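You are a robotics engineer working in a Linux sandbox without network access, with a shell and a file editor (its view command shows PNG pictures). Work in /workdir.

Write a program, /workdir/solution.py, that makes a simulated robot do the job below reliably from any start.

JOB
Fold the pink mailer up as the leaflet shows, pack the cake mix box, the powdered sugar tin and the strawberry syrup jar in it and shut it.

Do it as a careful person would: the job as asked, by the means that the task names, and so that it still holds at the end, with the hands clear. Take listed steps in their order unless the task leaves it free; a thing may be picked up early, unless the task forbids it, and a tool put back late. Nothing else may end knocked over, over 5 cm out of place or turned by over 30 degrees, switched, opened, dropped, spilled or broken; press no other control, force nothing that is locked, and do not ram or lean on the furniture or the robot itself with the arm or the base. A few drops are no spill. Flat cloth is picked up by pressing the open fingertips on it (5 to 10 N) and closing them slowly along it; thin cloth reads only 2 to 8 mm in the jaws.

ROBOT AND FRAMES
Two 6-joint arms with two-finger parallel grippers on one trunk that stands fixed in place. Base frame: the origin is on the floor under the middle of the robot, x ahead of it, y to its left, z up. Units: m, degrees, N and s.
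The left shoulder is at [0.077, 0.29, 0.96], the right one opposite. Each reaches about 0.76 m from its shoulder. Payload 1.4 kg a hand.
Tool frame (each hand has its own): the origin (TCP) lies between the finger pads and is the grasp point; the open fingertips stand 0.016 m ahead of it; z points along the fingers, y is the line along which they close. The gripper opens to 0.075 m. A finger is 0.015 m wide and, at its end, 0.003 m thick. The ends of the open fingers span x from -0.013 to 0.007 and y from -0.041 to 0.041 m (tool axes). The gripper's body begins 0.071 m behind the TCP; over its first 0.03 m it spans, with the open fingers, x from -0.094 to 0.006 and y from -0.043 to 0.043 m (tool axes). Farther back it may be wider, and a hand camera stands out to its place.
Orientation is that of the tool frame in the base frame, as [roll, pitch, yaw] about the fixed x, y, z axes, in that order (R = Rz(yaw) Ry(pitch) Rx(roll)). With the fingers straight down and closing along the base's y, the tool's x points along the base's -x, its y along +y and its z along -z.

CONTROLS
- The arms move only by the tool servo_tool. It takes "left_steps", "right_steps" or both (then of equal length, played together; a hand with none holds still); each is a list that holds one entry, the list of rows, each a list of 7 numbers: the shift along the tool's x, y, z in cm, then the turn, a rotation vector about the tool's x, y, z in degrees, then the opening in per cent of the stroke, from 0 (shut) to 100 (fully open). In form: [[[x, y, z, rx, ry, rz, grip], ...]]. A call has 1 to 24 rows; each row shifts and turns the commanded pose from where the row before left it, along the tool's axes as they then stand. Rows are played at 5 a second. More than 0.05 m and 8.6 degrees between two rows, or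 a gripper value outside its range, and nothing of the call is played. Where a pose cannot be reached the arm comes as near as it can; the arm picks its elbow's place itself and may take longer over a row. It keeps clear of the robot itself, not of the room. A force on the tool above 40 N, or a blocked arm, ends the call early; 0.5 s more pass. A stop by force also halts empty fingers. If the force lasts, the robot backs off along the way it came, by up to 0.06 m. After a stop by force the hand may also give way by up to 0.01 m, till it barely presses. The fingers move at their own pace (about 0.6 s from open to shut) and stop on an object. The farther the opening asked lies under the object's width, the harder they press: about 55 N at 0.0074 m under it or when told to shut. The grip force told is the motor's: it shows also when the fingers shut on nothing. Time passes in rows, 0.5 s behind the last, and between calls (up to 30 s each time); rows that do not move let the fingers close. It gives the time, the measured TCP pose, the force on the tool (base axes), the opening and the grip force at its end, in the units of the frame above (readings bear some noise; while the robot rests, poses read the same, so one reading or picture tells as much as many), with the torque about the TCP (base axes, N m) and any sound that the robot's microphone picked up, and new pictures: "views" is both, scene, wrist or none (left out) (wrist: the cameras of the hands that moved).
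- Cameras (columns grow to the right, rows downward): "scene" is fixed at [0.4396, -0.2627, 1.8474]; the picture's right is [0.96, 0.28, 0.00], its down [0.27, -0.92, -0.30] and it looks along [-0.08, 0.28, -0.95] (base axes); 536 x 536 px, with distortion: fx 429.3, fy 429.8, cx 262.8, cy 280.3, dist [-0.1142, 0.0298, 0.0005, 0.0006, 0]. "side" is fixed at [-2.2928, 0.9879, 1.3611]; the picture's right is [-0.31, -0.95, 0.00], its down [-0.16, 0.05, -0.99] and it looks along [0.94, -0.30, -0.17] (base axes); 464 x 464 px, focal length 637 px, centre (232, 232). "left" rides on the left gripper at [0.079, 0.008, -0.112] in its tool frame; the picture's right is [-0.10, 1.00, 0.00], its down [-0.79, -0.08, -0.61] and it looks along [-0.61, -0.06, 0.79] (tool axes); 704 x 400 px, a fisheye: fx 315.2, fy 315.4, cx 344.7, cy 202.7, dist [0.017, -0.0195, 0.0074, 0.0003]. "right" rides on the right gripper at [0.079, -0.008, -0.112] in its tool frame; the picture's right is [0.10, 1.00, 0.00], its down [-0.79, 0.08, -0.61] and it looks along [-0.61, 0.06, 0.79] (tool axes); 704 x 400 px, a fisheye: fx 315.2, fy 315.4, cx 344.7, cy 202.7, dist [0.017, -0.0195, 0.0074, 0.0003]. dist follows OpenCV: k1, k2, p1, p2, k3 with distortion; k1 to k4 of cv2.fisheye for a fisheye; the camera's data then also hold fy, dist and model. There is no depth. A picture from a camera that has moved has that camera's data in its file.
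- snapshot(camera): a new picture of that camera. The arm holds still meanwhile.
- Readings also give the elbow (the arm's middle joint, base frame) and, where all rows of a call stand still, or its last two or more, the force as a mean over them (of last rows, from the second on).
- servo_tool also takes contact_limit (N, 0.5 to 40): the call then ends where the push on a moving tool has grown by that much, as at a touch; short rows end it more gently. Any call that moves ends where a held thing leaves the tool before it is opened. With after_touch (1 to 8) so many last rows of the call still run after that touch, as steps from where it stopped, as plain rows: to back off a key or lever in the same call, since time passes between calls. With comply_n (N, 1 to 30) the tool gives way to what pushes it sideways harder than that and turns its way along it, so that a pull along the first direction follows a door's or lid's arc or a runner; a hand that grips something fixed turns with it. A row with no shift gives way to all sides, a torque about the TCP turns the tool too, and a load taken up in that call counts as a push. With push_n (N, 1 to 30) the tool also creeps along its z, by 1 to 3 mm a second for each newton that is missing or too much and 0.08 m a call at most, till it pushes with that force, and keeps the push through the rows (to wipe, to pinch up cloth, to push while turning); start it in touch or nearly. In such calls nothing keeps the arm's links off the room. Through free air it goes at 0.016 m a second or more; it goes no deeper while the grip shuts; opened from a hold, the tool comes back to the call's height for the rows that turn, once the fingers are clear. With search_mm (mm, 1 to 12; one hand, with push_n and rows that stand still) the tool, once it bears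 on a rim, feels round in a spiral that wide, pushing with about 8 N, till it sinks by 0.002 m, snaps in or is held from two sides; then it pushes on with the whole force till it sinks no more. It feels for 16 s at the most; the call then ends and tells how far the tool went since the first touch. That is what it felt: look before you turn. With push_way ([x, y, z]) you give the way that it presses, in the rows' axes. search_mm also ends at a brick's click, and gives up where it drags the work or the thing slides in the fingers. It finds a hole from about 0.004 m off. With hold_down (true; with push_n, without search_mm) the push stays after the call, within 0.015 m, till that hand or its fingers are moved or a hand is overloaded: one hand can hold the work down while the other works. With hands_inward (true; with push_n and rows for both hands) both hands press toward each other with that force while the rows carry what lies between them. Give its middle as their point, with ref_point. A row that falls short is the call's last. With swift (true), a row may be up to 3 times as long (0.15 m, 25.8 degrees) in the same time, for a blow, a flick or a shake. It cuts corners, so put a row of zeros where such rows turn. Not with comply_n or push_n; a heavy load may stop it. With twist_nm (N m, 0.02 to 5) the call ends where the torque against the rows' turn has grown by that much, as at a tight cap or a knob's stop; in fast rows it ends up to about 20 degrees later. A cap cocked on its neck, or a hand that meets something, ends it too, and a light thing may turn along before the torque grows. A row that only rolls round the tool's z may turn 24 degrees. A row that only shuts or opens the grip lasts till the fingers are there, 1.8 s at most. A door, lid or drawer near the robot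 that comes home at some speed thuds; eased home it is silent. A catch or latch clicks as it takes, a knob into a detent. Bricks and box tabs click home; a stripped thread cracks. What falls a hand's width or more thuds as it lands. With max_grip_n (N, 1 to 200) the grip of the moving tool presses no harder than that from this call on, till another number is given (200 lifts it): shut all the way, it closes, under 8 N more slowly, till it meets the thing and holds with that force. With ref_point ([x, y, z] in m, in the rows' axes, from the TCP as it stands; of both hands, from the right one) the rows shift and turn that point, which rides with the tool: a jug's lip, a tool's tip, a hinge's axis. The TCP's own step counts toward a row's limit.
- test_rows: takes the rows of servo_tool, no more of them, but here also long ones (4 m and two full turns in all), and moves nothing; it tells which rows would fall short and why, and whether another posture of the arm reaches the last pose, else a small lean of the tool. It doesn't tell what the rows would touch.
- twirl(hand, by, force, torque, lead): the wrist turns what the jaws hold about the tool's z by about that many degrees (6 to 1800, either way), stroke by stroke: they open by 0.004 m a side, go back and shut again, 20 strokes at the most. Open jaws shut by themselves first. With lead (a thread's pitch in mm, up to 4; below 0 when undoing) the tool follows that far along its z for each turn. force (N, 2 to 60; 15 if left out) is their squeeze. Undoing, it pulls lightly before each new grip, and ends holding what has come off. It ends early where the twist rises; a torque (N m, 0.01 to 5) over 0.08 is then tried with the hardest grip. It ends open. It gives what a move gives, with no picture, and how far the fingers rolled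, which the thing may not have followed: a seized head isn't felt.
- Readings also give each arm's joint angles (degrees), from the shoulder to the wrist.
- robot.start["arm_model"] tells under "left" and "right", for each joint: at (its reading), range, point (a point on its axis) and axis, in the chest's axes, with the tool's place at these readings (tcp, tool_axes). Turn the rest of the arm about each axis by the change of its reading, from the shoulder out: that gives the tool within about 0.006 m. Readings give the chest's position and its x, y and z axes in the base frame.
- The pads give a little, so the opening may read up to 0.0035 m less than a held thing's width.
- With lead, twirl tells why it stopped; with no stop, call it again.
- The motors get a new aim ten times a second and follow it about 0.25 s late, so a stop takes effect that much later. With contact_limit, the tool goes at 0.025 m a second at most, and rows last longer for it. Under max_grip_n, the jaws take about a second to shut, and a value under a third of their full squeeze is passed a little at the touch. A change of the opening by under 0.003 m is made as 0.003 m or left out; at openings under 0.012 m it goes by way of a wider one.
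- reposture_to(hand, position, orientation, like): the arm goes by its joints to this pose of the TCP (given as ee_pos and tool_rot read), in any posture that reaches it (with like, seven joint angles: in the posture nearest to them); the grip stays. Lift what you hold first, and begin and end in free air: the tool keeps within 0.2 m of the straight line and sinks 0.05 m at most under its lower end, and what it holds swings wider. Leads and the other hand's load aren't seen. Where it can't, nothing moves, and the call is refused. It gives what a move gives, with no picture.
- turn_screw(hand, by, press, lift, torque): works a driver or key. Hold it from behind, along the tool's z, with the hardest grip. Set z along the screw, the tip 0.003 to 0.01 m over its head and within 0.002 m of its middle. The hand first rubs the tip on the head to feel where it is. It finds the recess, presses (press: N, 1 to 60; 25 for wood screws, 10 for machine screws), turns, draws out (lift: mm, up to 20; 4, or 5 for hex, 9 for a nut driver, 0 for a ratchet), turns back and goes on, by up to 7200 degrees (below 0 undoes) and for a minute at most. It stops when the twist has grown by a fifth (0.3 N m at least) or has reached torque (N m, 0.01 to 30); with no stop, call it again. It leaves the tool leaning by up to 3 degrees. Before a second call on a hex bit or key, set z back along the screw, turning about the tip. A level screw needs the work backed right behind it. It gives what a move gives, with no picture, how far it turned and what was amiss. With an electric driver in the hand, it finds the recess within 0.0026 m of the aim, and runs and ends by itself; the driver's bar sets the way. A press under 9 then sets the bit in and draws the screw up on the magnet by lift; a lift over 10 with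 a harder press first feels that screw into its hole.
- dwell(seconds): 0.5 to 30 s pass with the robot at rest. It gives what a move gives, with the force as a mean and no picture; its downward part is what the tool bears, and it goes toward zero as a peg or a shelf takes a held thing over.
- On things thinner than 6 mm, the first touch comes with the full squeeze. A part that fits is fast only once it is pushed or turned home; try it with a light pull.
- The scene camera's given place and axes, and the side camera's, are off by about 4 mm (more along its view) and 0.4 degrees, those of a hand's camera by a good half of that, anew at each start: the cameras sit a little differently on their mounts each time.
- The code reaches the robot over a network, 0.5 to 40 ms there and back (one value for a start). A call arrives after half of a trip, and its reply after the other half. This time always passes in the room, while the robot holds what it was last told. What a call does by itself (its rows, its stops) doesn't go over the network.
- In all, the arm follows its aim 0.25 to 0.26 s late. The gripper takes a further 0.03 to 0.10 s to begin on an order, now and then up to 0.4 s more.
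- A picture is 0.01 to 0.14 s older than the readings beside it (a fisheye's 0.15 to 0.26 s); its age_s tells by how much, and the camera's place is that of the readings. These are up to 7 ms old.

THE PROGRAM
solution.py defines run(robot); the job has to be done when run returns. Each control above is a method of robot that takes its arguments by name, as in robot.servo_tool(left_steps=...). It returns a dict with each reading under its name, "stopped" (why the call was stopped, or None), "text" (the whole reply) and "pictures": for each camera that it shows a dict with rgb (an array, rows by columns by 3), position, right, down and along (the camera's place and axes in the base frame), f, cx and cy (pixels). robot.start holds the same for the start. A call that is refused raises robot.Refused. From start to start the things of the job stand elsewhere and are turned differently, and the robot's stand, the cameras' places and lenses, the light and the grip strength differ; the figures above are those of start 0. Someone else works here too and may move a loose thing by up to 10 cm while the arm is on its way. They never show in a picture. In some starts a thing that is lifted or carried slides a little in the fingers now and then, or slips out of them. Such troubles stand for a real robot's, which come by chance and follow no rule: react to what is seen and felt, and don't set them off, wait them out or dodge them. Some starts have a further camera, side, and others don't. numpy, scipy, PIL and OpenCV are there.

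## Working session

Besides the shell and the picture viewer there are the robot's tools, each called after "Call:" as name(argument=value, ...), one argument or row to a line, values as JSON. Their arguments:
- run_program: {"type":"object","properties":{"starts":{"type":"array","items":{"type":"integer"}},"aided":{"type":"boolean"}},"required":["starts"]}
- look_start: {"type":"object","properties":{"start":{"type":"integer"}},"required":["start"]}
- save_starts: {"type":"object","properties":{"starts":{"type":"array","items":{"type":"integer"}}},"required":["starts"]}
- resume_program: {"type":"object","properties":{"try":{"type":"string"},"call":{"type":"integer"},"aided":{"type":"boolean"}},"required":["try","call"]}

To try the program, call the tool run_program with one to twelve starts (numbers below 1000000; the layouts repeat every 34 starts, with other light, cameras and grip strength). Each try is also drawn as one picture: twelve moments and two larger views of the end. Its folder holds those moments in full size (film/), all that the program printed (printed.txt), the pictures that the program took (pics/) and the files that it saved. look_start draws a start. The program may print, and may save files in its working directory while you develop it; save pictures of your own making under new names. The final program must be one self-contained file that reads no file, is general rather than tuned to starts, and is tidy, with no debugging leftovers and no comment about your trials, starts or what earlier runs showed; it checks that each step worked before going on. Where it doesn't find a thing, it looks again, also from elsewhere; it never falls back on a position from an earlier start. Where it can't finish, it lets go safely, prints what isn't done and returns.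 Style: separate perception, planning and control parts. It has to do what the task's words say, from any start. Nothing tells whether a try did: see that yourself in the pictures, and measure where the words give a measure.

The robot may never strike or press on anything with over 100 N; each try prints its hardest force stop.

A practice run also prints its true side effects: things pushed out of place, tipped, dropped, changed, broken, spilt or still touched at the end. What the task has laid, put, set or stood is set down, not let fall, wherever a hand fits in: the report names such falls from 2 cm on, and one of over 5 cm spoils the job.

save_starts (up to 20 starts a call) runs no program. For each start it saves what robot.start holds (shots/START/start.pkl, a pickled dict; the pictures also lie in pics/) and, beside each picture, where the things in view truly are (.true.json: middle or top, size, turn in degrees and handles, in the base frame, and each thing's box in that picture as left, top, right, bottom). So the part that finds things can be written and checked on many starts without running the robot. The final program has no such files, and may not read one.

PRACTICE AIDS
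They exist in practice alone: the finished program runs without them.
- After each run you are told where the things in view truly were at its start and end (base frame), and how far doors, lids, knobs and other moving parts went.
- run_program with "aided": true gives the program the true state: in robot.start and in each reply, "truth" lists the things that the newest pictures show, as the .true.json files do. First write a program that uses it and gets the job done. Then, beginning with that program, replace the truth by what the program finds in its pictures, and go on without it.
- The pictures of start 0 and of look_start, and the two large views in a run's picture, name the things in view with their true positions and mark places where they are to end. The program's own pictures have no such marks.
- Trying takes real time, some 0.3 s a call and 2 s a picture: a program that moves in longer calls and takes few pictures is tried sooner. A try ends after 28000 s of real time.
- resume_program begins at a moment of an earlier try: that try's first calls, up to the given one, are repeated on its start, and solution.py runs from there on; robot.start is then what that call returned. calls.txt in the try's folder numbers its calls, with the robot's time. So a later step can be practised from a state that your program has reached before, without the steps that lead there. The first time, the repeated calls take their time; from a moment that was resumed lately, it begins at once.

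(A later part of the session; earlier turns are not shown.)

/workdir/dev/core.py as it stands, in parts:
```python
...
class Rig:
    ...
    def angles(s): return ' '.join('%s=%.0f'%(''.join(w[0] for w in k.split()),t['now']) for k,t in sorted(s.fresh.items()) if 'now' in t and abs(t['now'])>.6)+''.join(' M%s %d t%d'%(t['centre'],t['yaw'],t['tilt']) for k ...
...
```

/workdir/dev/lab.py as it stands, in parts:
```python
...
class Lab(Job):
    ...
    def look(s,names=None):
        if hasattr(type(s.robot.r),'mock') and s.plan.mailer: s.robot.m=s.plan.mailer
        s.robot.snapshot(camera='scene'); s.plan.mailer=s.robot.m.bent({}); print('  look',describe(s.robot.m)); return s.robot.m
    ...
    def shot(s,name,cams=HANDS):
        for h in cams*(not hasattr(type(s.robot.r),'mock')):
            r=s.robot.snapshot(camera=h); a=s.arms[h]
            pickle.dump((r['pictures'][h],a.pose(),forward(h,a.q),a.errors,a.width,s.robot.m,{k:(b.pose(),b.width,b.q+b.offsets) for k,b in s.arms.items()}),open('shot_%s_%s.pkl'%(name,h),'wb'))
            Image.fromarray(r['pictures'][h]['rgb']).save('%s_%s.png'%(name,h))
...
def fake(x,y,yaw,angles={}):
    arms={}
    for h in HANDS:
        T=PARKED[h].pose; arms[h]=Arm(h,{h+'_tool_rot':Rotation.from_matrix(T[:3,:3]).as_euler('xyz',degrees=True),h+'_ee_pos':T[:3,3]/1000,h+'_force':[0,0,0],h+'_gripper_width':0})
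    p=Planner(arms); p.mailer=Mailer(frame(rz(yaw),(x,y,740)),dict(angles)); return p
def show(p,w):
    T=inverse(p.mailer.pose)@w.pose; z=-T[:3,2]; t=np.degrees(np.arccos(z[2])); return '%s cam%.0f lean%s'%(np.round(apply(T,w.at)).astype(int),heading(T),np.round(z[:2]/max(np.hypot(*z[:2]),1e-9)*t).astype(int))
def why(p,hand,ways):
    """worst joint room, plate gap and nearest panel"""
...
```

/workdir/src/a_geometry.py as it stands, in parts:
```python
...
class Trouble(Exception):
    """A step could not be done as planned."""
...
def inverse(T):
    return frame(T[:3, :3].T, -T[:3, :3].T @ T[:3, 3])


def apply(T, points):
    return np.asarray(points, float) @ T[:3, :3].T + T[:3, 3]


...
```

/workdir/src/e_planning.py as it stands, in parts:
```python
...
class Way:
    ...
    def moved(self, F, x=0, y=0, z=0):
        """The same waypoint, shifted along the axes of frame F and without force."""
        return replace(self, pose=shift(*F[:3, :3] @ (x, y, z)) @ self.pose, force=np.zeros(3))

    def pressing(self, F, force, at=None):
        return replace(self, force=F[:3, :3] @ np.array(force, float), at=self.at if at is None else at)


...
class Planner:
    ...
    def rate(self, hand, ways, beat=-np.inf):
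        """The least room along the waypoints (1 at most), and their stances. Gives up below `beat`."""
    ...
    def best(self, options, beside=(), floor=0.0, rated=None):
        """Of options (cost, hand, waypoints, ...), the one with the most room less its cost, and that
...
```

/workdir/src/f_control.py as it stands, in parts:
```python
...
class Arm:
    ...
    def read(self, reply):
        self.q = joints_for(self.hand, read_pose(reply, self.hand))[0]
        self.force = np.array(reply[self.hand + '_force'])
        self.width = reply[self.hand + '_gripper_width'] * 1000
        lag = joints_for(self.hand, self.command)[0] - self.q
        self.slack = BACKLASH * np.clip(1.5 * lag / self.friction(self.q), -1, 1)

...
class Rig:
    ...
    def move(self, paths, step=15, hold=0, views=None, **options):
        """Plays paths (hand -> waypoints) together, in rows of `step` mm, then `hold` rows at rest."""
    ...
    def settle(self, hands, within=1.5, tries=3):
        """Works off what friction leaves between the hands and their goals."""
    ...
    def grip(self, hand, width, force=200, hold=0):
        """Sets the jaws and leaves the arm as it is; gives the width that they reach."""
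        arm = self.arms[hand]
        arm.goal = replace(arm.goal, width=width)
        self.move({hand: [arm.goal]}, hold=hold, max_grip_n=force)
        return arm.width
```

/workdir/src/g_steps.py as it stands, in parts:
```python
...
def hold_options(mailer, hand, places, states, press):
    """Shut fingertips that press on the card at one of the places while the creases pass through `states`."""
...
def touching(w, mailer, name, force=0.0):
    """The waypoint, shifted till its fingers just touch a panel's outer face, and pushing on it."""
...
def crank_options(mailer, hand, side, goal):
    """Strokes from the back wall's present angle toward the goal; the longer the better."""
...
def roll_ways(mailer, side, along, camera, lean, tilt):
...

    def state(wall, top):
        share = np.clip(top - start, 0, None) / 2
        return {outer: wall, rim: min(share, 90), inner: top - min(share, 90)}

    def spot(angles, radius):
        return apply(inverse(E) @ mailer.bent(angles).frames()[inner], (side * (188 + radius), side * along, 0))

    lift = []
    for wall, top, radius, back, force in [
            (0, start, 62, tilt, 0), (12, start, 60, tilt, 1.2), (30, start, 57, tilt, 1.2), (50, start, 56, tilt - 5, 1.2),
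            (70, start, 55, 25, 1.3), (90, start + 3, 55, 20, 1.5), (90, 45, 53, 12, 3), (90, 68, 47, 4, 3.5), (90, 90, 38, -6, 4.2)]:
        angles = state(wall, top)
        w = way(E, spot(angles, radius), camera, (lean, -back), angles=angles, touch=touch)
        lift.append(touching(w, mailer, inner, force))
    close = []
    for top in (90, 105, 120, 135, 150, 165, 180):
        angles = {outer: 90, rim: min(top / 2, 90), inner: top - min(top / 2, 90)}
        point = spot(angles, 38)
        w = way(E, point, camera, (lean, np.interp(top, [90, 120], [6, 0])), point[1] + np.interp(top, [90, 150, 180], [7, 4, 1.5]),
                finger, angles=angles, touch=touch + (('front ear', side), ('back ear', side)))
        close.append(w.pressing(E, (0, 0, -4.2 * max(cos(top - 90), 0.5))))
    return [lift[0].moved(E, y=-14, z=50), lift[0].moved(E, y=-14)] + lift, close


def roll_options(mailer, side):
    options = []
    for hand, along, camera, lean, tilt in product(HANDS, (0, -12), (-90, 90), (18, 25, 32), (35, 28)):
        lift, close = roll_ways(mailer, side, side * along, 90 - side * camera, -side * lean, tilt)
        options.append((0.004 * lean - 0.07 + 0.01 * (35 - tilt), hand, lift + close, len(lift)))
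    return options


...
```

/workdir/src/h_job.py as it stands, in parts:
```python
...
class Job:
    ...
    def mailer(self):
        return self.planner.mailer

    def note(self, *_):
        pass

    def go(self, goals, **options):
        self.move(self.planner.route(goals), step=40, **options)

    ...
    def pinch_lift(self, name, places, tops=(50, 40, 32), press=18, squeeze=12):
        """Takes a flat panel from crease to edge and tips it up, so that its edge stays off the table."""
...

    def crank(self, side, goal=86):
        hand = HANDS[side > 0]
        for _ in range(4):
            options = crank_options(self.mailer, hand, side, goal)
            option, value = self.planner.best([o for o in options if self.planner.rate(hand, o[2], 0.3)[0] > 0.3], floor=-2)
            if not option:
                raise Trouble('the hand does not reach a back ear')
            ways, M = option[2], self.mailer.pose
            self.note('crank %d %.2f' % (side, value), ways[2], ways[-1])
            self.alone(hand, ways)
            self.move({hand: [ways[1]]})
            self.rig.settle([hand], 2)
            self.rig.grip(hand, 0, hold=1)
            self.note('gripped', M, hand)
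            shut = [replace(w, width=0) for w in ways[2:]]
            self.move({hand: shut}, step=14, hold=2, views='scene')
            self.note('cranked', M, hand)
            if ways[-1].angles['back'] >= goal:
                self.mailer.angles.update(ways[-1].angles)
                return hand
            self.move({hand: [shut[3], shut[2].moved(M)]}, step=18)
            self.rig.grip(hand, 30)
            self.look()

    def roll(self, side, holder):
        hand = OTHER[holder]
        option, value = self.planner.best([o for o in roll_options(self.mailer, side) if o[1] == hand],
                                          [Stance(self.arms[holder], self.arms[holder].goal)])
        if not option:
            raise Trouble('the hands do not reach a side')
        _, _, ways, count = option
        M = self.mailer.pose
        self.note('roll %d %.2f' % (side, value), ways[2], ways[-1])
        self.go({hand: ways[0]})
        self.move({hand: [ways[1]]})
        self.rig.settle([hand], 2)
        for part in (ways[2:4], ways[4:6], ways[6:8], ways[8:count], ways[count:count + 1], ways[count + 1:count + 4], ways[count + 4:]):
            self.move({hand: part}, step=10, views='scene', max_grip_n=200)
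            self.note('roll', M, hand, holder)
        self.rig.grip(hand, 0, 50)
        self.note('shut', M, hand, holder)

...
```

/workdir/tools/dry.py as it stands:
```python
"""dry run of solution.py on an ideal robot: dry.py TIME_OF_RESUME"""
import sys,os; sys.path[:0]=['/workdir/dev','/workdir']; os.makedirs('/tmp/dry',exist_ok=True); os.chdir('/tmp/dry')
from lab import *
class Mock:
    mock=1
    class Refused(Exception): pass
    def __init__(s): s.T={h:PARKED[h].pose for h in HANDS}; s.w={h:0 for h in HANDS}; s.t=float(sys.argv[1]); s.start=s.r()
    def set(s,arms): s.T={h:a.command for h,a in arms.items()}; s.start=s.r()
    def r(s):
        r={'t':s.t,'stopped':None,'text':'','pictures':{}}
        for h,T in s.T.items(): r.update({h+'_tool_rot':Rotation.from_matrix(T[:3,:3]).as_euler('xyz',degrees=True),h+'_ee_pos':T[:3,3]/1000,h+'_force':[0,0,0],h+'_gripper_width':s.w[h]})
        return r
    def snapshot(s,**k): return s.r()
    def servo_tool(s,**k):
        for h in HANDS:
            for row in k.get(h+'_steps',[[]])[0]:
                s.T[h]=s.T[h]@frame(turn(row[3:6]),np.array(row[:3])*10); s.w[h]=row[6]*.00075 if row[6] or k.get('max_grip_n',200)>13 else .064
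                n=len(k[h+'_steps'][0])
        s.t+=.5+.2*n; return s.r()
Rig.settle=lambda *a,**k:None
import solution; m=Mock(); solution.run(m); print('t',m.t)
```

View /workdir/v/n.png

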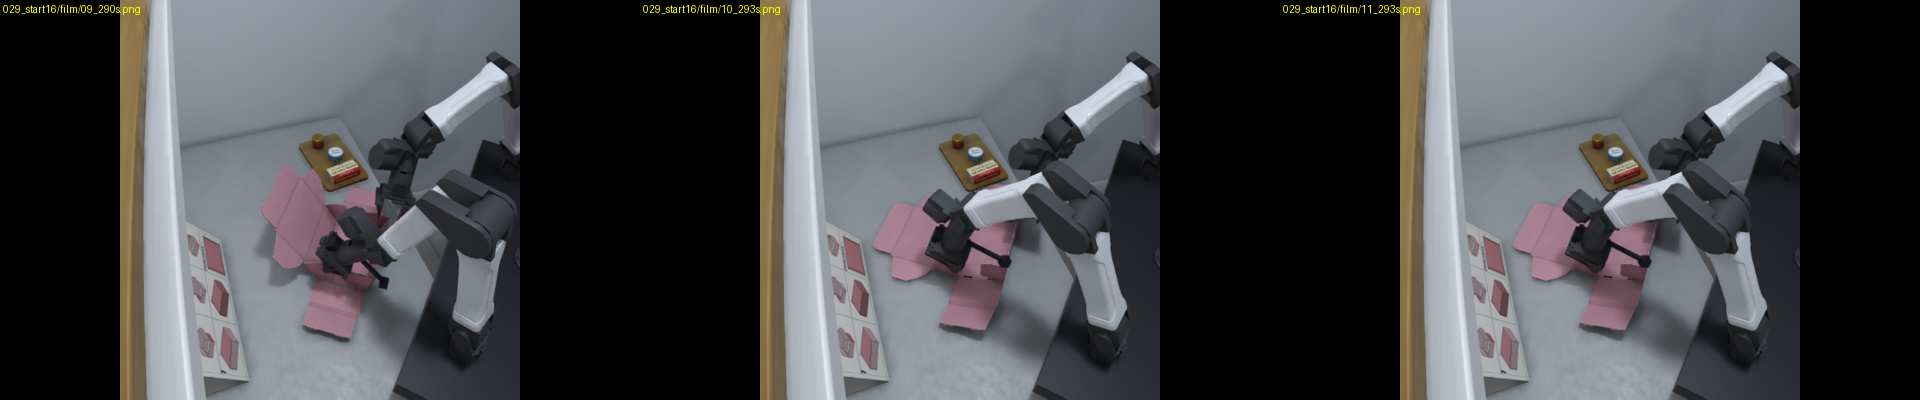

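```bash
cd /workdir
python3 - <<'E'
p='src/h_job.py'; s=open(p).read()
a=s.index('    def crank('); b=s.index('    def roll(')
s=s[:a]+'''    def crank(self, side, goal=86):
        hand, other = HANDS[side > 0], HANDS[side < 0]
        for stroke in range(4):
            options = crank_options(self.mailer, hand, side, goal)
            option, value = self.planner.best([o for o in options if self.planner.rate(hand, o[2], 0.3)[0] > 0.3], floor=-2)
            if not option:
                raise Trouble('the hand does not reach a back ear')
            ways, M = option[2], self.mailer.pose
            self.note('crank %d %.2f' % (side, value), ways[2], ways[-1])
            if stroke == 0:
                places = [(-side * x, y) for x, y in [(45, 0), (70, 0), (20, 0), (140, 0)]]
                holding = self.planner.best(hold_options(self.mailer, other, places, [{'back': 45}, {'back': goal}], 5),
                                            self.planner.rate(hand, ways)[1])[0][2]
                self.go({hand: ways[0], other: holding[0]})
                self.move({other: [holding[2], holding[1]]})
            self.move({hand: [ways[1]]})
            self.rig.settle([hand], 3)
            self.rig.grip(hand, 0, hold=1)
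            self.note('gripped', M, hand, other)
            shut = [replace(w, width=0) for w in ways[2:]]
            self.move({hand: shut}, step=14, hold=2, views='scene')
            self.note('cranked', M, hand, other)
            if ways[-1].angles['back'] >= goal:
                self.mailer.angles.update(ways[-1].angles)
                self.move({other: [holding[2], holding[0]]})
                return hand
            self.move({hand: [shut[3], shut[2].moved(M)]}, step=18)
            self.rig.grip(hand, 30)
            self.look()

'''+s[b:]
open(p,'w').write(s)
E
cat > solution.py <<'E'
import sys; sys.path.insert(0,'/workdir/dev')
from lab import *
@guarded
def run(robot):
    j=Lab(robot,'028')
    j.pinch_lift(('inner',1),(-30,),tops=(44,38,32)); j.look()
    h=j.crank(-1); j.look(); j.roll(1,h); j.shot('c')
E
python3 tools/dry.py 237.7
cat > /tmp/t.py <<'E'
import sys; sys.path.insert(0,'/workdir/dev')
from lab import *
ang={'front':77,('front ear',1):92,('front ear',-1):92,('back ear',1):90,('back ear',-1):90,'back':86,('inner',1):17}
p=fake(400,116,-77,ang)
o,v=p.best([o for o in roll_options(p.mailer,1) if o[1]=='right'],floor=-20)
print(v,show(p,o[2][2]),why(p,'right',o[2]))
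E
python3 /tmp/t.py
```

```text
resume 237.7 /st_237.7.pkl
  look M(400,116,-77.0) fr=77 l.frea=92 r.frea=92 l.baea=86 r.baea=90 l.in=20
pinch ('inner', 1) 0.82 top 32 [191 -30   3] cam-90 lean[2 0]
  look M(400,116,-77.0) fr=77 l.frea=92 r.frea=92 l.baea=86 r.baea=90 l.in=20
crank -1 0.24 [-90   5   0] cam-90 lean[ 0 10] || [-90   5   0] cam-90 lean[  0 -42]
  look M(400,116,-77.0) fr=77 l.frea=92 r.frea=92 l.baea=86 r.baea=90 l.in=20
crank -1 0.24 [-90   5   0] cam-90 lean[ 0 10] || [-90   5   0] cam-90 lean[  0 -42]
  look M(400,116,-77.0) fr=77 l.frea=92 r.frea=92 l.baea=86 r.baea=90 l.in=20
crank -1 0.24 [-90   5   0] cam-90 lean[ 0 10] || [-90   5   0] cam-90 lean[  0 -42]
  look M(400,116,-77.0) fr=77 l.frea=92 r.frea=92 l.baea=86 r.baea=90 l.in=20
crank -1 0.24 [-90   5   0] cam-90 lean[ 0 10] || [-90   5   0] cam-90 lean[  0 -42]
  look M(400,116,-77.0) fr=77 l.frea=92 r.frea=92 l.baea=86 r.baea=90 l.in=20
  look M(400,116,-77.0) fr=77 l.frea=92 r.frea=92 l.baea=86 r.baea=90 l.in=20
Traceback (most recent call last):
  File "/workdir/dev/lab.py", line 88, in run
    try: f(robot)
         ~^^^^^^^
  File "/workdir/solution.py", line 7, in run
    h=j.crank(-1); j.look(); j.roll(1,h); j.shot('c')
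                             ~~~~~~^^^^^
  File "/workdir/src/h_job.py", line 145, in roll
    hand = OTHER[holder]
           ~~~~~^^^^^^^^
KeyError: None

t 288.2999999999998
0.998 [254 -12  -2] cam-96 lean[ 35 -18] 
```

Call:
resume_program(
  try="028_start16",
  call=132,
  aided=true,
)

```text
start 16: the program ran to its end; ended at 307 s after 43 calls; force stops 0; side effects: kit box right side is still touched; picture: runs/030_start16/film.png
truly, at the start (base frame, m): pink mailer middle [0.349, 0.125, 0.741], turned -63.0 degrees; cake mix box middle [0.541, -0.138, 0.766], turned 56.0 degrees; pink mailer inside top [0.353, 0.127, 0.743], turned -63.0 degrees; powdered sugar tin middle [0.604, -0.204, 0.766], turned 41.0 degrees; strawberry syrup jar middle [0.688, -0.231, 0.773], turned 53.0 degrees; pink mailer front wall middle [0.258, 0.078, 0.741], turned to 0.0 degrees (shut 90.0, open 0.0); pink mailer left outer wall middle [0.283, 0.254, 0.741], turned to 0.0 degrees (shut 90.0, open 0.0); pink mailer left front ear middle [0.197, 0.199, 0.741], turned to -0.0 degrees (shut 90.0, open 0.0); pink mailer back wall middle [0.441, 0.172, 0.741], turned to -0.0 degrees (shut 90.0, open 0.0); pink mailer right front ear middle [0.321, -0.042, 0.741], turned to -0.0 degrees (shut 90.0, open 0.0); pink mailer right outer wall middle [0.416, -0.004, 0.741], turned to 0.0 degrees (shut 90.0, open 0.0); pink mailer left wall top middle [0.265, 0.289, 0.741], turned to 0.0 degrees (shut 90.0, open 0.0); pink mailer left back ear middle [0.378, 0.292, 0.741], turned to 0.0 degrees (shut 90.0, open 0.0); pink mailer right wall top middle [0.434, -0.039, 0.741], turned to 0.0 degrees (shut 90.0, open 0.0); pink mailer right back ear middle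 [0.502, 0.052, 0.741], turned to 0.0 degrees (shut 90.0, open 0.0); pink mailer left inner wall middle [0.247, 0.324, 0.741], turned to 0.0 degrees (shut 90.0, open 0.0)
truly, at the end (base frame, m): pink mailer middle [0.407, 0.121, 0.741], turned -79.0 degrees; cake mix box middle [0.554, -0.152, 0.766], turned 55.0 degrees; pink mailer inside top [0.411, 0.121, 0.743], turned -79.0 degrees; powdered sugar tin middle [0.616, -0.219, 0.766], turned 40.0 degrees; strawberry syrup jar middle [0.7, -0.246, 0.773], turned 53.0 degrees; pink mailer right outer wall middle [0.435, -0.022, 0.741], turned to -0.0 degrees (shut 90.0, open 0.0); pink mailer left back ear middle [0.466, 0.242, 0.785], turned to 86.2 degrees (shut 90.0, open 0.0); pink mailer right wall top middle [0.443, -0.061, 0.741], turned to 0.1 degrees (shut 90.0, open 0.0); pink mailer right front ear middle [0.383, 0.01, 0.783], turned to 91.4 degrees (shut 90.0, open 0.0); pink mailer right inner wall middle [0.451, -0.099, 0.748], turned to 10.7 degrees (shut 90.0, open 0.0); pink mailer left outer wall middle [0.378, 0.263, 0.742], turned to 0.0 degrees (shut 90.0, open 0.0); pink mailer left front ear middle [0.342, 0.214, 0.783], turned to 91.8 degrees (shut 90.0, open 0.0); pink mailer right back ear middle [0.508, 0.034, 0.785], turned to 89.8 degrees (shut 90.0, open 0.0); pink mailer left wall top middle [0.37, 0.302, 0.742], turned to -0.3 degrees (shut 90.0, open 0.0); pink mailer back wall middle [0.503, 0.14, 0.76], turned to 30.1 degrees (shut 90.0, open 0.0); pink mailer left lid wing middle [0.565, 0.279, 0.811], turned to 0.1 degrees (shut 90.0, open 0.0)
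truly, parts that move: pink mailer front wall turns from 90 (shut) to 0 (open) degrees: 0 at the start, 0 to 76.9 on the way, 76.7 at the end; pink mailer left outer wall turns from 90 (shut) to 0 (open) degrees: 0 at the start, 0 to 0 on the way, 0 at the end; pink mailer left front ear turns from 90 (shut) to 0 (open) degrees: -0 at the start, -0 to 92 on the way, 91.8 at the end; pink mailer back wall turns from 90 (shut) to 0 (open) degrees: -0 at the start, -0 to 80.7 on the way, 30.1 at the end; pink mailer right front ear turns from 90 (shut) to 0 (open) degrees: -0 at the start, -0 to 91.5 on the way, 91.4 at the end; pink mailer right outer wall turns from 90 (shut) to 0 (open) degrees: 0 at the start, 0 to 0 on the way, -0 at the end; pink mailer left wall top turns from 90 (shut) to 0 (open) degrees: 0 at the start, -0.3 to 0 on the way, -0.3 at the end; pink mailer left back ear turns from 90 (shut) to 0 (open) degrees: 0 at the start, 0 to 90.2 on the way, 86.2 at the end
```

```bash
cd /workdir && tools/log
```

```text
resume 238.1 /st_237.7.pkl
  look M(400,116,-77.0) fr=77 l.frea=92 r.frea=92 l.baea=86 r.baea=90 l.in=20
pinch ('inner', 1) 0.82 top 32 [191 -30   3] cam-90 lean[2 0]
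245.8 c120 above  R[-29.9  -2.9  11.7] e[ 0.1  0.1 -0.3] F[-0.8 -0.5  0.9] w73.6 | M(400,116,-77.0) fr=77 l.frea=92 r.frea=92 l.baea=86 r.baea=90 l.in=20
247.9 c121 down  R[-33.1 -15.8  -5.2] e[-3.1 -0.3 -7.7] F[ 0.7  1.9 17.9] w73.2 | M(400,116,-77.0) fr=77 l.frea=92 r.frea=92 l.baea=86 r.baea=90 l.in=20
253.4 c122 shut [-33.1  -7.4  -4.8]  R[-33.2 -15.4  -5.1] e[-3.2  0.1 -7.6] F[ 2.7  0.  18.5] w66.0 | M(400,113,-76.4) fr=77 l.frea=92 r.frea=92 l.baea=86 r.baea=90 l.in=20
256.0 c123 top  R[-32.3   1.4  -3.8] e[-2.3  2.  -2.6] F[-3.6 -1.7 14.7] w65.6 | M(400,113,-76.4) fr=77 l.frea=92 r.frea=92 l.baea=86 r.ri=2 r.baea=90 l.in=20 r.in=30
  look M(400,117,-77.0) fr=77 l.frea=92 r.frea=91 l.baea=86 r.baea=90 l.in=20 r.in=11
crank -1 0.23 [-90   5   0] cam-90 lean[ 0 10] || [-90   5   0] cam-90 lean[  0 -42]
268.6 c131 gripped  L[-104.4  110.6   38.9] e[ 0.6  0.6 -0.6] F[1.1 1.2 3.1] w2.0 R[140.  -11.1  -1.5] e[  0.  -11.1  -6. ] F[ 0.9 -0.6  8.7] w0.0 | M(400,117,-76.9) fr=77 l.frea=92 r.frea=91 l.baea=90 r.baea=90 l.in=20 r.in=11
272.2 c132 cranked  L[-90.    3.    2.4] e[-0.  -2.   2.4] F[0.6 0.2 6.2] w2.0 R[139.4 -10.8  -1.5] e[ -0.6 -10.8  -6. ] F[ 1.1 -0.7  6.3] w0.0 | M(397,117,-75.9) fr=77 l.frea=92 ba=51 r.frea=91 l.baea=89 r.baea=90 l.in=20 r.in=11
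  look M(400,118,-77.0) fr=77 l.frea=92 ba=16 r.frea=91 l.baea=86 r.baea=90 l.in=20 r.in=11
crank -1 0.71 [-90   5   0] cam-90 lean[ 0 15] || [-90   5   0] cam-90 lean[  0 -42]
278.9 c137 gripped  L[-104.5   93.7   42.7] e[ 0.5 -2.3  0.6] F[-0.8 -3.5 -0.9] w2.0 R[140.4 -11.2  -1.5] e[ -0.9 -10.2  -6. ] F[ 2.5 -2.2  8.8] w0.0 | M(400,118,-77.0) fr=77 l.frea=92 ba=16 r.frea=91 l.baea=90 r.baea=90 l.in=20 r.in=11
283.0 c138 cranked  L[-89.1   2.4   1. ] e[ 0.9 -2.6  1. ] F[ 1.  -1.1  6.8] w2.0 R[140.3 -11.   -1.5] e[ -1.  -10.1  -6. ] F[ 1.8 -2.3  7.2] w0.0 | M(400,118,-77.0) fr=77 l.frea=92 ba=73 r.frea=91 l.baea=89 r.baea=90 l.in=20 r.in=11
  look M(403,119,-77.6) fr=77 l.frea=92 ba=24 r.frea=91 l.baea=86 r.baea=90 l.in=20 r.in=11
crank -1 0.87 [-90   5   0] cam-90 lean[ 0 15] || [-90   5   0] cam-90 lean[  0 -42]
289.9 c143 gripped  L[-104.3   88.9   45.7] e[ 0.7 -1.  -0.3] F[-0.6 -3.6  0.2] w2.0 R[140.5 -11.6  -1.6] e[-1.  -9.6 -6.1] F[ 1.3 -1.3  8.4] w0.0 | M(403,119,-77.6) fr=77 l.frea=92 ba=24 r.frea=91 l.baea=90 r.baea=90 l.in=20 r.in=11
294.0 c144 cranked  L[-89.4   4.    1.5] e[ 0.6 -1.   1.5] F[0.1 0.2 6. ] w2.0 R[140.3 -11.6  -1.6] e[-1.2 -9.6 -6.1] F[ 0.9 -1.7  8.4] w0.0 | M(403,119,-77.6) fr=77 l.frea=92 ba=81 r.frea=91 l.baea=89 r.baea=90 l.in=20 r.in=11
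  look M(404,120,-77.8) fr=77 l.frea=92 ba=28 r.frea=91 l.baea=86 r.baea=90 l.in=20 r.in=11
crank -1 0.88 [-90   5   0] cam-90 lean[ 0 10] || [-90   5   0] cam-90 lean[  0 -42]
300.2 c148 gripped  L[-104.5   87.    48.7] e[0.5 0.3 1.2] F[ 0.2 -3.3 -0.2] w2.0 R[140.4 -12.1  -1.4] e[-1.8 -9.2 -5.9] F[ 0.6 -0.2  7.1] w0.0 | M(404,120,-77.8) fr=77 l.frea=92 ba=28 r.frea=91 l.baea=89 r.baea=90 l.in=20 r.in=11
304.1 c149 cranked  L[-88.2   3.8   3.5] e[ 1.8 -1.2  3.5] F[ 0.6 -0.6  6.7] w2.0 R[140.5 -11.9  -1.4] e[-1.7 -9.  -5.9] F[ 0.2 -1.6  6.9] w0.0 | M(404,120,-77.8) fr=77 l.frea=92 ba=80 r.frea=91 l.baea=89 r.baea=90 l.in=20 r.in=11
  look M(407,121,-78.6) fr=77 l.frea=92 ba=30 r.frea=91 l.baea=86 r.baea=90 l.in=20 r.in=11
  look M(407,121,-78.6) fr=77 l.frea=92 ba=30 r.frea=91 l.baea=86 r.baea=90 l.in=20 r.in=11
Traceback (most recent call last):
  File "/workdir/dev/lab.py", line 88, in run
    try: f(robot)
         ~^^^^^^^
  File "solution.py", line 7, in run
    h=j.crank(-1); j.look(); j.roll(1,h); j.shot('c')
                             ~~~~~~^^^^^
  File "/workdir/src/h_job.py", line 145, in roll
    hand = OTHER[holder]
           ~~~~~^^^^^^^^
KeyError: None
```

```bash
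cd /workdir && grep -n "294.0\|283.0" runs/030*/calls.txt; cat > solution.py <<'E'
import sys; sys.path.insert(0,'/workdir/dev')
from lab import *
@guarded
def run(robot):
    j=Lab(robot,'030'); M=j.mailer.pose
    g=j.arms['right'].goal
    j.move({'right':[g.moved(M),g.moved(M,z=45)]})
    l=j.arms['left'].goal
    j.move({'left':[l.pressing(M,(0,0,-12),apply(inverse(l.pose)@M,(-90,20,0)))]})
    j.look(); j.roll(1,'left'); j.shot('c')
E
python3 tools/dry.py 294.0
```

```text
158:158 283.0 s servo_tool
165:165 294.0 s servo_tool
resume 294.0 /st_294.0.pkl
  look M(403,119,-77.6) fr=77 l.frea=92 ba=81 r.frea=91 l.baea=89 r.baea=90 l.in=20 r.in=11
  look M(403,119,-77.6) fr=77 l.frea=92 ba=81 r.frea=91 l.baea=89 r.baea=90 l.in=20 r.in=11
roll 1 0.91 [254   0 -12] cam-96 lean[ 35 -18] || [100   0  37] cam-90 lean[  0 -18]
t 313.99999999999994
```

```bash
cd /workdir && python3 - <<'E'
p='src/g_steps.py'; s=open(p).read()
a=s.index('    lift = []\n'); b=s.index('    close = []')
s=s[:a]+'''    lift = []
    for wall, top in [(0, start), (5, start + 10), (20, 28), (38, 30), (55, 30)]:
        angles = state(wall, top)
        edge = spot(angles, 71)
        w = way(E, (*edge[:2], max(edge[2] - 14, 3)), camera, (lean, -tilt), angles=angles, touch=touch)
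        lift.append(w.pressing(E, np.array([0, 1.6, 1.3 * cos(wall + 20)]) * (wall > 0)))
    for wall, top, radius, back, force in [(75, 30, 56, 22, 1.5), (92, 35, 55, 15, 2.5), (93, 52, 52, 10, 3),
                                           (92, 70, 46, 4, 3.5), (90, 90, 38, -6, 4.2)]:
        angles = state(wall, top)
        w = way(E, spot(angles, radius), camera, (lean, -back), angles=angles, touch=touch)
        lift.append(touching(w, mailer, inner, force))
'''+s[b:]
open(p,'w').write(s)
p='src/h_job.py'; s=open(p).read()
s=s.replace("(ways[2:4], ways[4:6], ways[6:8], ways[8:count],","(ways[2:4], ways[4:6], ways[6:8], ways[8:10], ways[10:count],")
open(p,'w').write(s)
E
python3 tools/dry.py 294.0
```

```text
resume 294.0 /st_294.0.pkl
  look M(403,119,-77.6) fr=77 l.frea=92 ba=81 r.frea=91 l.baea=89 r.baea=90 l.in=20 r.in=11
  look M(403,119,-77.6) fr=77 l.frea=92 ba=81 r.frea=91 l.baea=89 r.baea=90 l.in=20 r.in=11
roll 1 1.00 [258   0   3] cam-96 lean[ 35 -18] || [100   0  37] cam-90 lean[  0 -18]
t 313.9
```

Call:
resume_program(
  try="030_start16",
  call=165,
  aided=true,
)

```text
start 16: the program ran to its end; ended at 318 s after 20 calls; force stops 0; side effects: kit box left back ear is still touched; kit box right inner is still touched; picture: runs/031_start16/film.png
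truly, at the start (base frame, m): pink mailer middle [0.349, 0.125, 0.741], turned -63.0 degrees; cake mix box middle [0.541, -0.138, 0.766], turned 56.0 degrees; pink mailer inside top [0.353, 0.127, 0.743], turned -63.0 degrees; powdered sugar tin middle [0.604, -0.204, 0.766], turned 41.0 degrees; strawberry syrup jar middle [0.688, -0.231, 0.773], turned 53.0 degrees; pink mailer front wall middle [0.258, 0.078, 0.741], turned to 0.0 degrees (shut 90.0, open 0.0); pink mailer left outer wall middle [0.283, 0.254, 0.741], turned to 0.0 degrees (shut 90.0, open 0.0); pink mailer left front ear middle [0.197, 0.199, 0.741], turned to -0.0 degrees (shut 90.0, open 0.0); pink mailer back wall middle [0.441, 0.172, 0.741], turned to -0.0 degrees (shut 90.0, open 0.0); pink mailer right front ear middle [0.321, -0.042, 0.741], turned to -0.0 degrees (shut 90.0, open 0.0); pink mailer right outer wall middle [0.416, -0.004, 0.741], turned to 0.0 degrees (shut 90.0, open 0.0); pink mailer left wall top middle [0.265, 0.289, 0.741], turned to 0.0 degrees (shut 90.0, open 0.0); pink mailer left back ear middle [0.378, 0.292, 0.741], turned to 0.0 degrees (shut 90.0, open 0.0); pink mailer right wall top middle [0.434, -0.039, 0.741], turned to 0.0 degrees (shut 90.0, open 0.0); pink mailer right back ear middle [0.502, 0.052, 0.741], turned to 0.0 degrees (shut 90.0, open 0.0); pink mailer left inner wall middle [0.247, 0.324, 0.741], turned to 0.0 degrees (shut 90.0, open 0.0)
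truly, at the end (base frame, m): pink mailer middle [0.404, 0.12, 0.741], turned -76.0 degrees; cake mix box middle [0.554, -0.152, 0.766], turned 55.0 degrees; powdered sugar tin middle [0.616, -0.219, 0.766], turned 40.0 degrees; strawberry syrup jar middle [0.7, -0.246, 0.773], turned 53.0 degrees; pink mailer left back ear middle [0.419, 0.232, 0.781], turned to 88.8 degrees (shut 90.0, open 0.0); pink mailer right wall top middle [0.429, 0.021, 0.816], turned to 60.5 degrees (shut 90.0, open 0.0); pink mailer right inner wall middle [0.419, 0.059, 0.819], turned to 24.4 degrees (shut 90.0, open 0.0); pink mailer right outer wall middle [0.43, 0.016, 0.778], turned to 92.8 degrees (shut 90.0, open 0.0); pink mailer right front ear middle [0.384, 0.014, 0.782], turned to 103.9 degrees (shut 90.0, open 0.0); pink mailer left outer wall middle [0.369, 0.261, 0.742], turned to 0.0 degrees (shut 90.0, open 0.0); pink mailer left front ear middle [0.336, 0.21, 0.782], turned to 91.8 degrees (shut 90.0, open 0.0); pink mailer right back ear middle [0.469, 0.039, 0.78], turned to 112.0 degrees (shut 90.0, open 0.0); pink mailer left wall top middle [0.36, 0.299, 0.742], turned to -0.3 degrees (shut 90.0, open 0.0); pink mailer left lid wing middle [0.459, 0.262, 0.879], turned to 0.1 degrees (shut 90.0, open 0.0); pink mailer right lid wing middle [0.519, 0.02, 0.879], turned to 0.1 degrees (shut 90.0, open 0.0); pink mailer back wall middle [0.474, 0.137, 0.778], turned to 81.6 degrees (shut 90.0, open 0.0)
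truly, parts that move: pink mailer front wall turns from 90 (shut) to 0 (open) degrees: 0 at the start, 0 to 76.9 on the way, 76.9 at the end; pink mailer left outer wall turns from 90 (shut) to 0 (open) degrees: 0 at the start, 0 to 0.1 on the way, 0 at the end; pink mailer left front ear turns from 90 (shut) to 0 (open) degrees: -0 at the start, -0 to 92 on the way, 91.8 at the end; pink mailer back wall turns from 90 (shut) to 0 (open) degrees: -0 at the start, -0 to 81.6 on the way, 81.6 at the end; pink mailer right front ear turns from 90 (shut) to 0 (open) degrees: -0 at the start, -0 to 103.9 on the way, 103.9 at the end; pink mailer right outer wall turns from 90 (shut) to 0 (open) degrees: 0 at the start, 0 to 92.8 on the way, 92.8 at the end; pink mailer left wall top turns from 90 (shut) to 0 (open) degrees: 0 at the start, -0.3 to 0 on the way, -0.3 at the end; pink mailer left back ear turns from 90 (shut) to 0 (open) degrees: 0 at the start, 0 to 90.2 on the way, 88.8 at the end
```

```bash
cd /workdir && tools/log
```

```text
resume 294.0 /st_294.0.pkl
  look M(403,119,-77.6) fr=77 l.frea=92 ba=81 r.frea=91 l.baea=89 r.baea=90 l.in=20 r.in=11
  look M(403,119,-77.2) fr=77 l.frea=92 ba=81 r.frea=91 l.baea=89 r.baea=90 l.in=20 r.in=11
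roll 1 1.00 [258   0   3] cam-96 lean[ 35 -18] || [100   0  37] cam-90 lean[  0 -18]
304.4 c152 roll  R[250.9  -0.4  27.1] e[-1.3 -0.4  2.5] F[ 1.8  0.9 -0.5] w0.0 L[-89.5  16.7  -0.1] e[ 0.3 -3.5 -0.1] F[0.2 0.5 8.4] w2.0 | M(405,119,-76.1) fr=77 l.frea=92 ba=81 r.frea=91 r.ou=5 l.baea=88 r.ri=4 r.baea=90 l.in=20 r.in=16
307.0 c153 roll  R[195.    0.4 104.7] e[-3.3  0.4  2. ] F[ 0.5  0.1 -1.9] w0.0 L[-89.5  16.7  -0.1] e[ 0.3 -3.5 -0.1] F[0.3 1.2 8.1] w2.0 | M(405,120,-76.2) fr=77 l.frea=92 ba=82 r.frea=91 r.ou=36 l.baea=89 r.ri=11 r.baea=90 l.in=20 r.in=24
309.6 c154 roll  R[111.2  -0.3 135.3] e[-6.6 -0.3  1.2] F[ 1.3 -2.3 -0.5] w0.0 L[-89.3  16.6  -0.2] e[ 0.5 -3.6 -0.2] F[1.4 1.1 6.4] w2.0 | M(404,120,-76.4) fr=77 l.frea=92 ba=82 r.frea=91 r.ou=76 l.baea=89 r.ri=8 r.baea=90 l.in=20 r.in=21
311.5 c155 roll  R[ 56.3  -2.7 111.5] e[-5.3 -2.7 -2.5] F[ 1.7 -1.7  1.1] w0.0 L[-89.3  16.5  -0.2] e[ 0.5 -3.7 -0.2] F[0.4 2.3 6.6] w2.0 | M(404,120,-76.4) fr=77 l.frea=92 ba=82 r.frea=98 r.ou=92 l.baea=89 r.ri=23 r.baea=103 l.in=20 r.in=30
313.2 c156 roll  R[53.8 -3.7 78.8] e[-12.1  -3.7  -4.6] F[ 1.2 -2.1  2.4] w0.0 L[-89.1  16.5  -0.2] e[ 0.7 -3.8 -0.2] F[0.7 2.2 7.6] w2.0 | M(404,120,-76.4) fr=77 l.frea=92 ba=82 r.frea=91 r.ou=84 l.baea=89 r.ri=60 r.baea=90 l.in=20 r.in=36
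314.4 c157 roll  R[53.1 -3.8 75.5] e[-12.4  -3.8  -5.3] F[-3.3  2.4  3. ] w50.0 L[-89.1  16.5  -0.2] e[ 0.7 -3.8 -0.2] F[2.  2.4 6.4] w2.0 | M(404,120,-76.4) fr=77 l.frea=92 ba=82 r.frea=88 r.ou=86 l.baea=89 r.ri=58 r.baea=90 l.in=20 r.in=40
315.8 c158 roll  R[65.3 -4.9 77.2] e[-8.8 -4.9 25.8] F[-0.3 -2.2 17.6] w38.8 L[-89.1  16.3  -0.3] e[ 0.7 -3.9 -0.3] F[-0.1  2.5  6.2] w2.0 | M(404,120,-76.2) fr=77 l.frea=92 ba=82 r.frea=88 r.ou=85 l.baea=89 r.ri=62 r.baea=90 l.in=20 r.in=33
316.7 c159 roll  R[84.2 -4.7 76.6] e[-15.8  -4.7  40. ] F[ 0.3 -4.  17.3] w10.4 L[-89.3  16.3  -0.4] e[ 0.5 -3.9 -0.4] F[-0.1  2.1  6. ] w2.0 | M(404,120,-76.2) fr=77 l.frea=92 ba=82 r.frea=103 r.ou=92 l.baea=89 r.ri=60 r.baea=108 l.in=20 r.in=27
317.6 c160 shut  R[86.7 -3.6 76.7] e[-13.3  -3.6  40.1] F[-0.7 -3.  14.4] w0.0 L[-89.9  16.8  -0.2] e[-0.1 -3.5 -0.2] F[0.6 0.3 9.4] w2.0 | M(404,120,-76.1) fr=77 l.frea=92 ba=82 r.frea=104 r.ou=93 l.baea=89 r.ri=60 r.baea=112 l.in=20 r.in=24
```

```bash
cd /workdir
python3 - <<'E'
p='src/g_steps.py'; s=open(p).read()
a=s.index('    for wall, top, radius, back, force in [(75'); b=s.index('    return [lift[0].moved(E, y=-14')
s=s[:a]+'''    for wall, top, back, force in [(75, 30, 22, (1.2, 0)), (90, 35, 15, (2, -1.5)), (91, 52, 10, (.7, -3)),
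                                   (90, 70, 4, (0, -3.2)), (89, 90, 0, (0, -3))]:
        angles = state(wall, top)
        w = way(E, spot(angles, 53), camera, (lean, -back), angles=angles, touch=touch)
        lift.append(touching(w, mailer, inner).pressing(E, (0, *force)))
    close = []
    for top in (90, 105, 120, 135, 150, 165, 180):
        angles = {outer: 89, rim: min(top / 2, 90), inner: top - min(top / 2, 90)}
        point = spot(angles, 50)
        w = way(E, point, camera, (lean, 0), point[1] + np.interp(top, [90, 135, 165, 180], [16, 9, 3, 1.5]),
                finger, angles=angles, touch=touch + (('front ear', side), ('back ear', side)))
        close.append(w.pressing(E, (0, 0, -np.interp(top, [90, 135, 165], [3, 4, 2]))))
'''+s[b:]
open(p,'w').write(s)
p='src/h_job.py'; s=open(p).read()
s=s.replace("ways[count + 1:count + 4], ways[count + 4:]):","ways[count + 1:count + 3], ways[count + 3:count + 5], ways[count + 5:]):")
open(p,'w').write(s)
E
python3 tools/dry.py 294.0
```

```text
resume 294.0 /st_294.0.pkl
  look M(403,119,-77.6) fr=77 l.frea=92 ba=81 r.frea=91 l.baea=89 r.baea=90 l.in=20 r.in=11
  look M(403,119,-77.6) fr=77 l.frea=92 ba=81 r.frea=91 l.baea=89 r.baea=90 l.in=20 r.in=11
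roll 1 1.00 [258 -12   3] cam-96 lean[ 35 -18] || [100 -12  25] cam-90 lean[  0 -18]
t 314.40000000000003
```

Call:
resume_program(
  try="030_start16",
  call=165,
  aided=true,
)

```text
start 16: the program ran to its end; ended at 318 s after 17 calls; force stops 0; side effects: kit box right front ear is still touched; kit box left back ear is still touched; kit box right roll is still touched; kit box right inner is still touched; picture: runs/032_start16/film.png
truly, at the start (base frame, m): pink mailer middle [0.349, 0.125, 0.741], turned -63.0 degrees; cake mix box middle [0.541, -0.138, 0.766], turned 56.0 degrees; pink mailer inside top [0.353, 0.127, 0.743], turned -63.0 degrees; powdered sugar tin middle [0.604, -0.204, 0.766], turned 41.0 degrees; strawberry syrup jar middle [0.688, -0.231, 0.773], turned 53.0 degrees; pink mailer front wall middle [0.258, 0.078, 0.741], turned to 0.0 degrees (shut 90.0, open 0.0); pink mailer left outer wall middle [0.283, 0.254, 0.741], turned to 0.0 degrees (shut 90.0, open 0.0); pink mailer left front ear middle [0.197, 0.199, 0.741], turned to -0.0 degrees (shut 90.0, open 0.0); pink mailer back wall middle [0.441, 0.172, 0.741], turned to -0.0 degrees (shut 90.0, open 0.0); pink mailer right front ear middle [0.321, -0.042, 0.741], turned to -0.0 degrees (shut 90.0, open 0.0); pink mailer right outer wall middle [0.416, -0.004, 0.741], turned to 0.0 degrees (shut 90.0, open 0.0); pink mailer left wall top middle [0.265, 0.289, 0.741], turned to 0.0 degrees (shut 90.0, open 0.0); pink mailer left back ear middle [0.378, 0.292, 0.741], turned to 0.0 degrees (shut 90.0, open 0.0); pink mailer right wall top middle [0.434, -0.039, 0.741], turned to 0.0 degrees (shut 90.0, open 0.0); pink mailer right back ear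 middle [0.502, 0.052, 0.741], turned to 0.0 degrees (shut 90.0, open 0.0); pink mailer left inner wall middle [0.247, 0.324, 0.741], turned to 0.0 degrees (shut 90.0, open 0.0)
truly, at the end (base frame, m): pink mailer middle [0.402, 0.125, 0.742], turned -77.0 degrees; cake mix box middle [0.554, -0.152, 0.766], turned 55.0 degrees; pink mailer inside top [0.406, 0.126, 0.743], turned -77.0 degrees; powdered sugar tin middle [0.616, -0.219, 0.766], turned 40.0 degrees; strawberry syrup jar middle [0.7, -0.246, 0.773], turned 53.0 degrees; pink mailer left back ear middle [0.419, 0.236, 0.781], turned to 90.8 degrees (shut 90.0, open 0.0); pink mailer right wall top middle [0.441, -0.04, 0.785], turned to 58.2 degrees (shut 90.0, open 0.0); pink mailer right inner wall middle [0.438, -0.029, 0.822], turned to 16.7 degrees (shut 90.0, open 0.0); pink mailer right front ear middle [0.374, -0.007, 0.784], turned to 55.7 degrees (shut 90.0, open 0.0); pink mailer right outer wall middle [0.434, -0.01, 0.762], turned to 33.1 degrees (shut 90.0, open 0.0); pink mailer left outer wall middle [0.369, 0.266, 0.742], turned to 0.0 degrees (shut 90.0, open 0.0); pink mailer left front ear middle [0.328, 0.214, 0.786], turned to 91.7 degrees (shut 90.0, open 0.0); pink mailer right back ear middle [0.467, 0.033, 0.781], turned to 90.1 degrees (shut 90.0, open 0.0); pink mailer left wall top middle [0.36, 0.305, 0.742], turned to -0.3 degrees (shut 90.0, open 0.0); pink mailer left lid wing middle [0.458, 0.266, 0.879], turned to 0.1 degrees (shut 90.0, open 0.0); pink mailer back wall middle [0.472, 0.141, 0.778], turned to 81.8 degrees (shut 90.0, open 0.0)
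truly, parts that move: pink mailer front wall turns from 90 (shut) to 0 (open) degrees: 0 at the start, 0 to 76.6 on the way, 76.6 at the end; pink mailer left outer wall turns from 90 (shut) to 0 (open) degrees: 0 at the start, 0 to 0 on the way, 0 at the end; pink mailer left front ear turns from 90 (shut) to 0 (open) degrees: -0 at the start, -0 to 91.8 on the way, 91.7 at the end; pink mailer back wall turns from 90 (shut) to 0 (open) degrees: -0 at the start, -0 to 81.8 on the way, 81.8 at the end; pink mailer right front ear turns from 90 (shut) to 0 (open) degrees: -0 at the start, -0 to 95.9 on the way, 55.7 at the end; pink mailer right outer wall turns from 90 (shut) to 0 (open) degrees: 0 at the start, 0 to 90.8 on the way, 33.1 at the end; pink mailer left wall top turns from 90 (shut) to 0 (open) degrees: 0 at the start, -0.3 to 0 on the way, -0.3 at the end; pink mailer left back ear turns from 90 (shut) to 0 (open) degrees: 0 at the start, 0 to 90.8 on the way, 90.8 at the end
```

```bash
cd /workdir && tools/log | cut -c1-260
```

```text
resume 294.0 /st_294.0.pkl
  look M(403,119,-77.6) fr=77 l.frea=92 ba=81 r.frea=91 l.baea=89 r.baea=90 l.in=20 r.in=11
  look M(403,119,-77.2) fr=77 l.frea=92 ba=81 r.frea=91 l.baea=89 r.baea=90 l.in=20 r.in=11
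roll 1 1.00 [258 -12   3] cam-96 lean[ 35 -18] || [100 -12  25] cam-90 lean[  0 -18]
304.6 c152 roll  R[252.1 -14.6  24.9] e[-0.1 -2.6  0.3] F[ 2.   1.  -1.2] w0.0 L[-89.6  16.7   0.3] e[ 0.2 -3.5  0.3] F[0.1 0.7 8.4] w2.0 | M(404,119,-76.6) fr=77 l.frea=92 ba=82 r.frea=91 r.ou=4 l.baea=89 r.ri=4 r.baea=90 l.in=20 r.in=16
307.1 c153 roll  R[195.5 -12.2 105. ] e[-2.8 -0.2  2.3] F[ 0.6 -0.1 -1.9] w0.0 L[-89.8  16.7   0.3] e[ 0.  -3.5  0.3] F[0.5 0.7 8.6] w2.0 | M(404,119,-76.4) fr=77 l.frea=92 ba=82 r.frea=91 r.ou=36 l.baea=89 r.ri=11 r.baea=90 l.in=20 r.in=24
309.5 c154 roll  R[111.1 -10.7 134.6] e[-7.5  1.3  3.4] F[ 1.2 -2.4 -0.3] w0.0 L[-89.8  16.7   0.3] e[ 0.  -3.5  0.3] F[1.4 0.7 7.1] w2.0 | M(404,120,-76.4) fr=77 l.frea=92 ba=82 r.frea=91 r.ou=76 l.baea=89 r.ri=8 r.baea=90 l.in=20 r.in=21
311.4 c155 roll  R[ 62.7 -12.9 114.5] e[-2.1 -0.9 -1.7] F[ 1.1 -1.3  1.8] w0.0 L[-89.8  16.6   0.3] e[ 0.  -3.7  0.3] F[0.4 1.7 7.5] w2.0 | M(404,120,-76.4) fr=77 l.frea=92 ba=82 r.frea=92 r.ou=91 l.baea=89 r.ri=18 r.baea=94 l.in=20 r.in=31
312.8 c156 roll  R[ 48.8 -13.9  79.7] e[-3.6 -1.9 -4.4] F[ 1.4 -1.8  1.9] w0.0 L[-89.8  16.6   0.3] e[ 0.  -3.7  0.3] F[0.7 1.7 8.5] w2.0 | M(404,120,-76.4) fr=77 l.frea=92 ba=82 r.frea=96 r.ou=90 l.baea=89 r.ri=53 r.baea=92 l.in=20 r.in=36
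314.2 c157 roll  R[ 66.9 -16.1  74.1] e[12.  -4.1 -7.7] F[-0.3  2.6  1.1] w69.6 L[-89.8  16.6   0.3] e[ 0.  -3.7  0.3] F[2.6 1.5 8. ] w2.0 | M(404,120,-76.4) fr=77 l.frea=92 ba=82 r.frea=88 r.ou=64 l.baea=89 r.ri=30 r.baea=90 l.in=20 r.in=17
315.4 c158 roll  R[ 91.7 -17.   55.4] e[32.4 -5.   0.3] F[5.3 0.5 7.2] w61.2 L[-89.9  16.5   0.2] e[-0.1 -3.7  0.2] F[-0.1  1.5  7.7] w2.0 | M(404,120,-76.4) fr=77 l.frea=92 ba=82 r.frea=88 r.ou=50 l.baea=89 r.ri=33 r.baea=90 l.in=20 r.in=16
!! 317.6 stopped in row 3 (right hand): the held thing left the tool; the commanded pose is now the measured one []
b.py", line 157, in roll
    self.move({hand: part}, step=10, views='scene', max_grip_n=200)
    ~~~~~~~~~^^^^^^^^^^^^^^^^^^^^^^^^^^^^^^^^^^^^^^^^^^^^^^^^^^^^^^
  File "/workdir/src/f_control.py", line 128, in move
    self._take(self.robot.servo_tool(**rows, **options), paths)
    ~~~~~~~~~~^^^^^^^^^^^^^^^^^^^^^^^^^^^^^^^^^^^^^^^^^^^^^^^^^
  File "/workdir/dev/lab.py", line 40, in _take
    try: Rig._take(s,reply,hands)
         ~~~~~~~~~^^^^^^^^^^^^^^^
  File "/workdir/src/f_control.py", line 149, in _take
    raise Stopped(reply['stopped'] or 'a pose could not be reached')
lab.Stopped: stopped in row 3 (right hand): the held thing left the tool; the commanded pose is now the measured one
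```

```bash
cd /workdir && python3 - <<'E'
p='src/g_steps.py'; s=open(p).read()
a=s.index('    lift = []\n'); b=s.index('    close = []')
s=s[:a]+'''    lift = []
    for wall, top, width in [(0, start, 0), (5, start + 10, 0), (20, 28, 0), (38, 30, 10), (55, 30, 35)]:
        angles = state(wall, top)
        edge = spot(angles, 71)
        w = way(E, (*edge[:2], max(edge[2] - 14, 3)), camera, (lean, -tilt), width, finger, angles=angles, touch=touch)
        lift.append(w.pressing(E, np.array([0, 1.4, 1.3 * cos(wall + 20)]) * (wall > 0)))
    for wall, top, back, force in [(75, 30, 22, (1, 0)), (90, 35, 15, (1.8, -1.5)), (91, 52, 10, (.7, -2.7)),
                                   (90, 70, 4, (0, -2.8)), (89, 90, 0, (0, -2.6))]:
        angles = state(wall, top)
        w = way(E, spot(angles, 52), camera, (lean, -back), 68, finger, angles=angles, touch=touch)
        lift.append(touching(w, mailer, inner).pressing(E, (0, *force)))
'''+s[b:]
s=s.replace("for top in (90, 105, 120, 135, 150, 165, 180):","for top in (105, 120, 135, 150, 165, 180):")
s=s.replace("[16, 9, 3, 1.5]","[15, 10, 4, 1.5]")
open(p,'w').write(s)
p='src/h_job.py'; s=open(p).read()
s=s.replace("self.move({hand: part}, step=10, views='scene', max_grip_n=200)","self.move({hand: part}, step=8, views='scene', max_grip_n=200)")
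open(p,'w').write(s)
E
python3 tools/dry.py 294.0
```

```text
resume 294.0 /st_294.0.pkl
  look M(403,119,-77.6) fr=77 l.frea=92 ba=81 r.frea=91 l.baea=89 r.baea=90 l.in=20 r.in=11
  look M(403,119,-77.6) fr=77 l.frea=92 ba=81 r.frea=91 l.baea=89 r.baea=90 l.in=20 r.in=11
roll 1 1.00 [258 -12   3] cam-96 lean[ 35 -18] || [100 -12  25] cam-90 lean[  0 -18]
t 315.40000000000003
```

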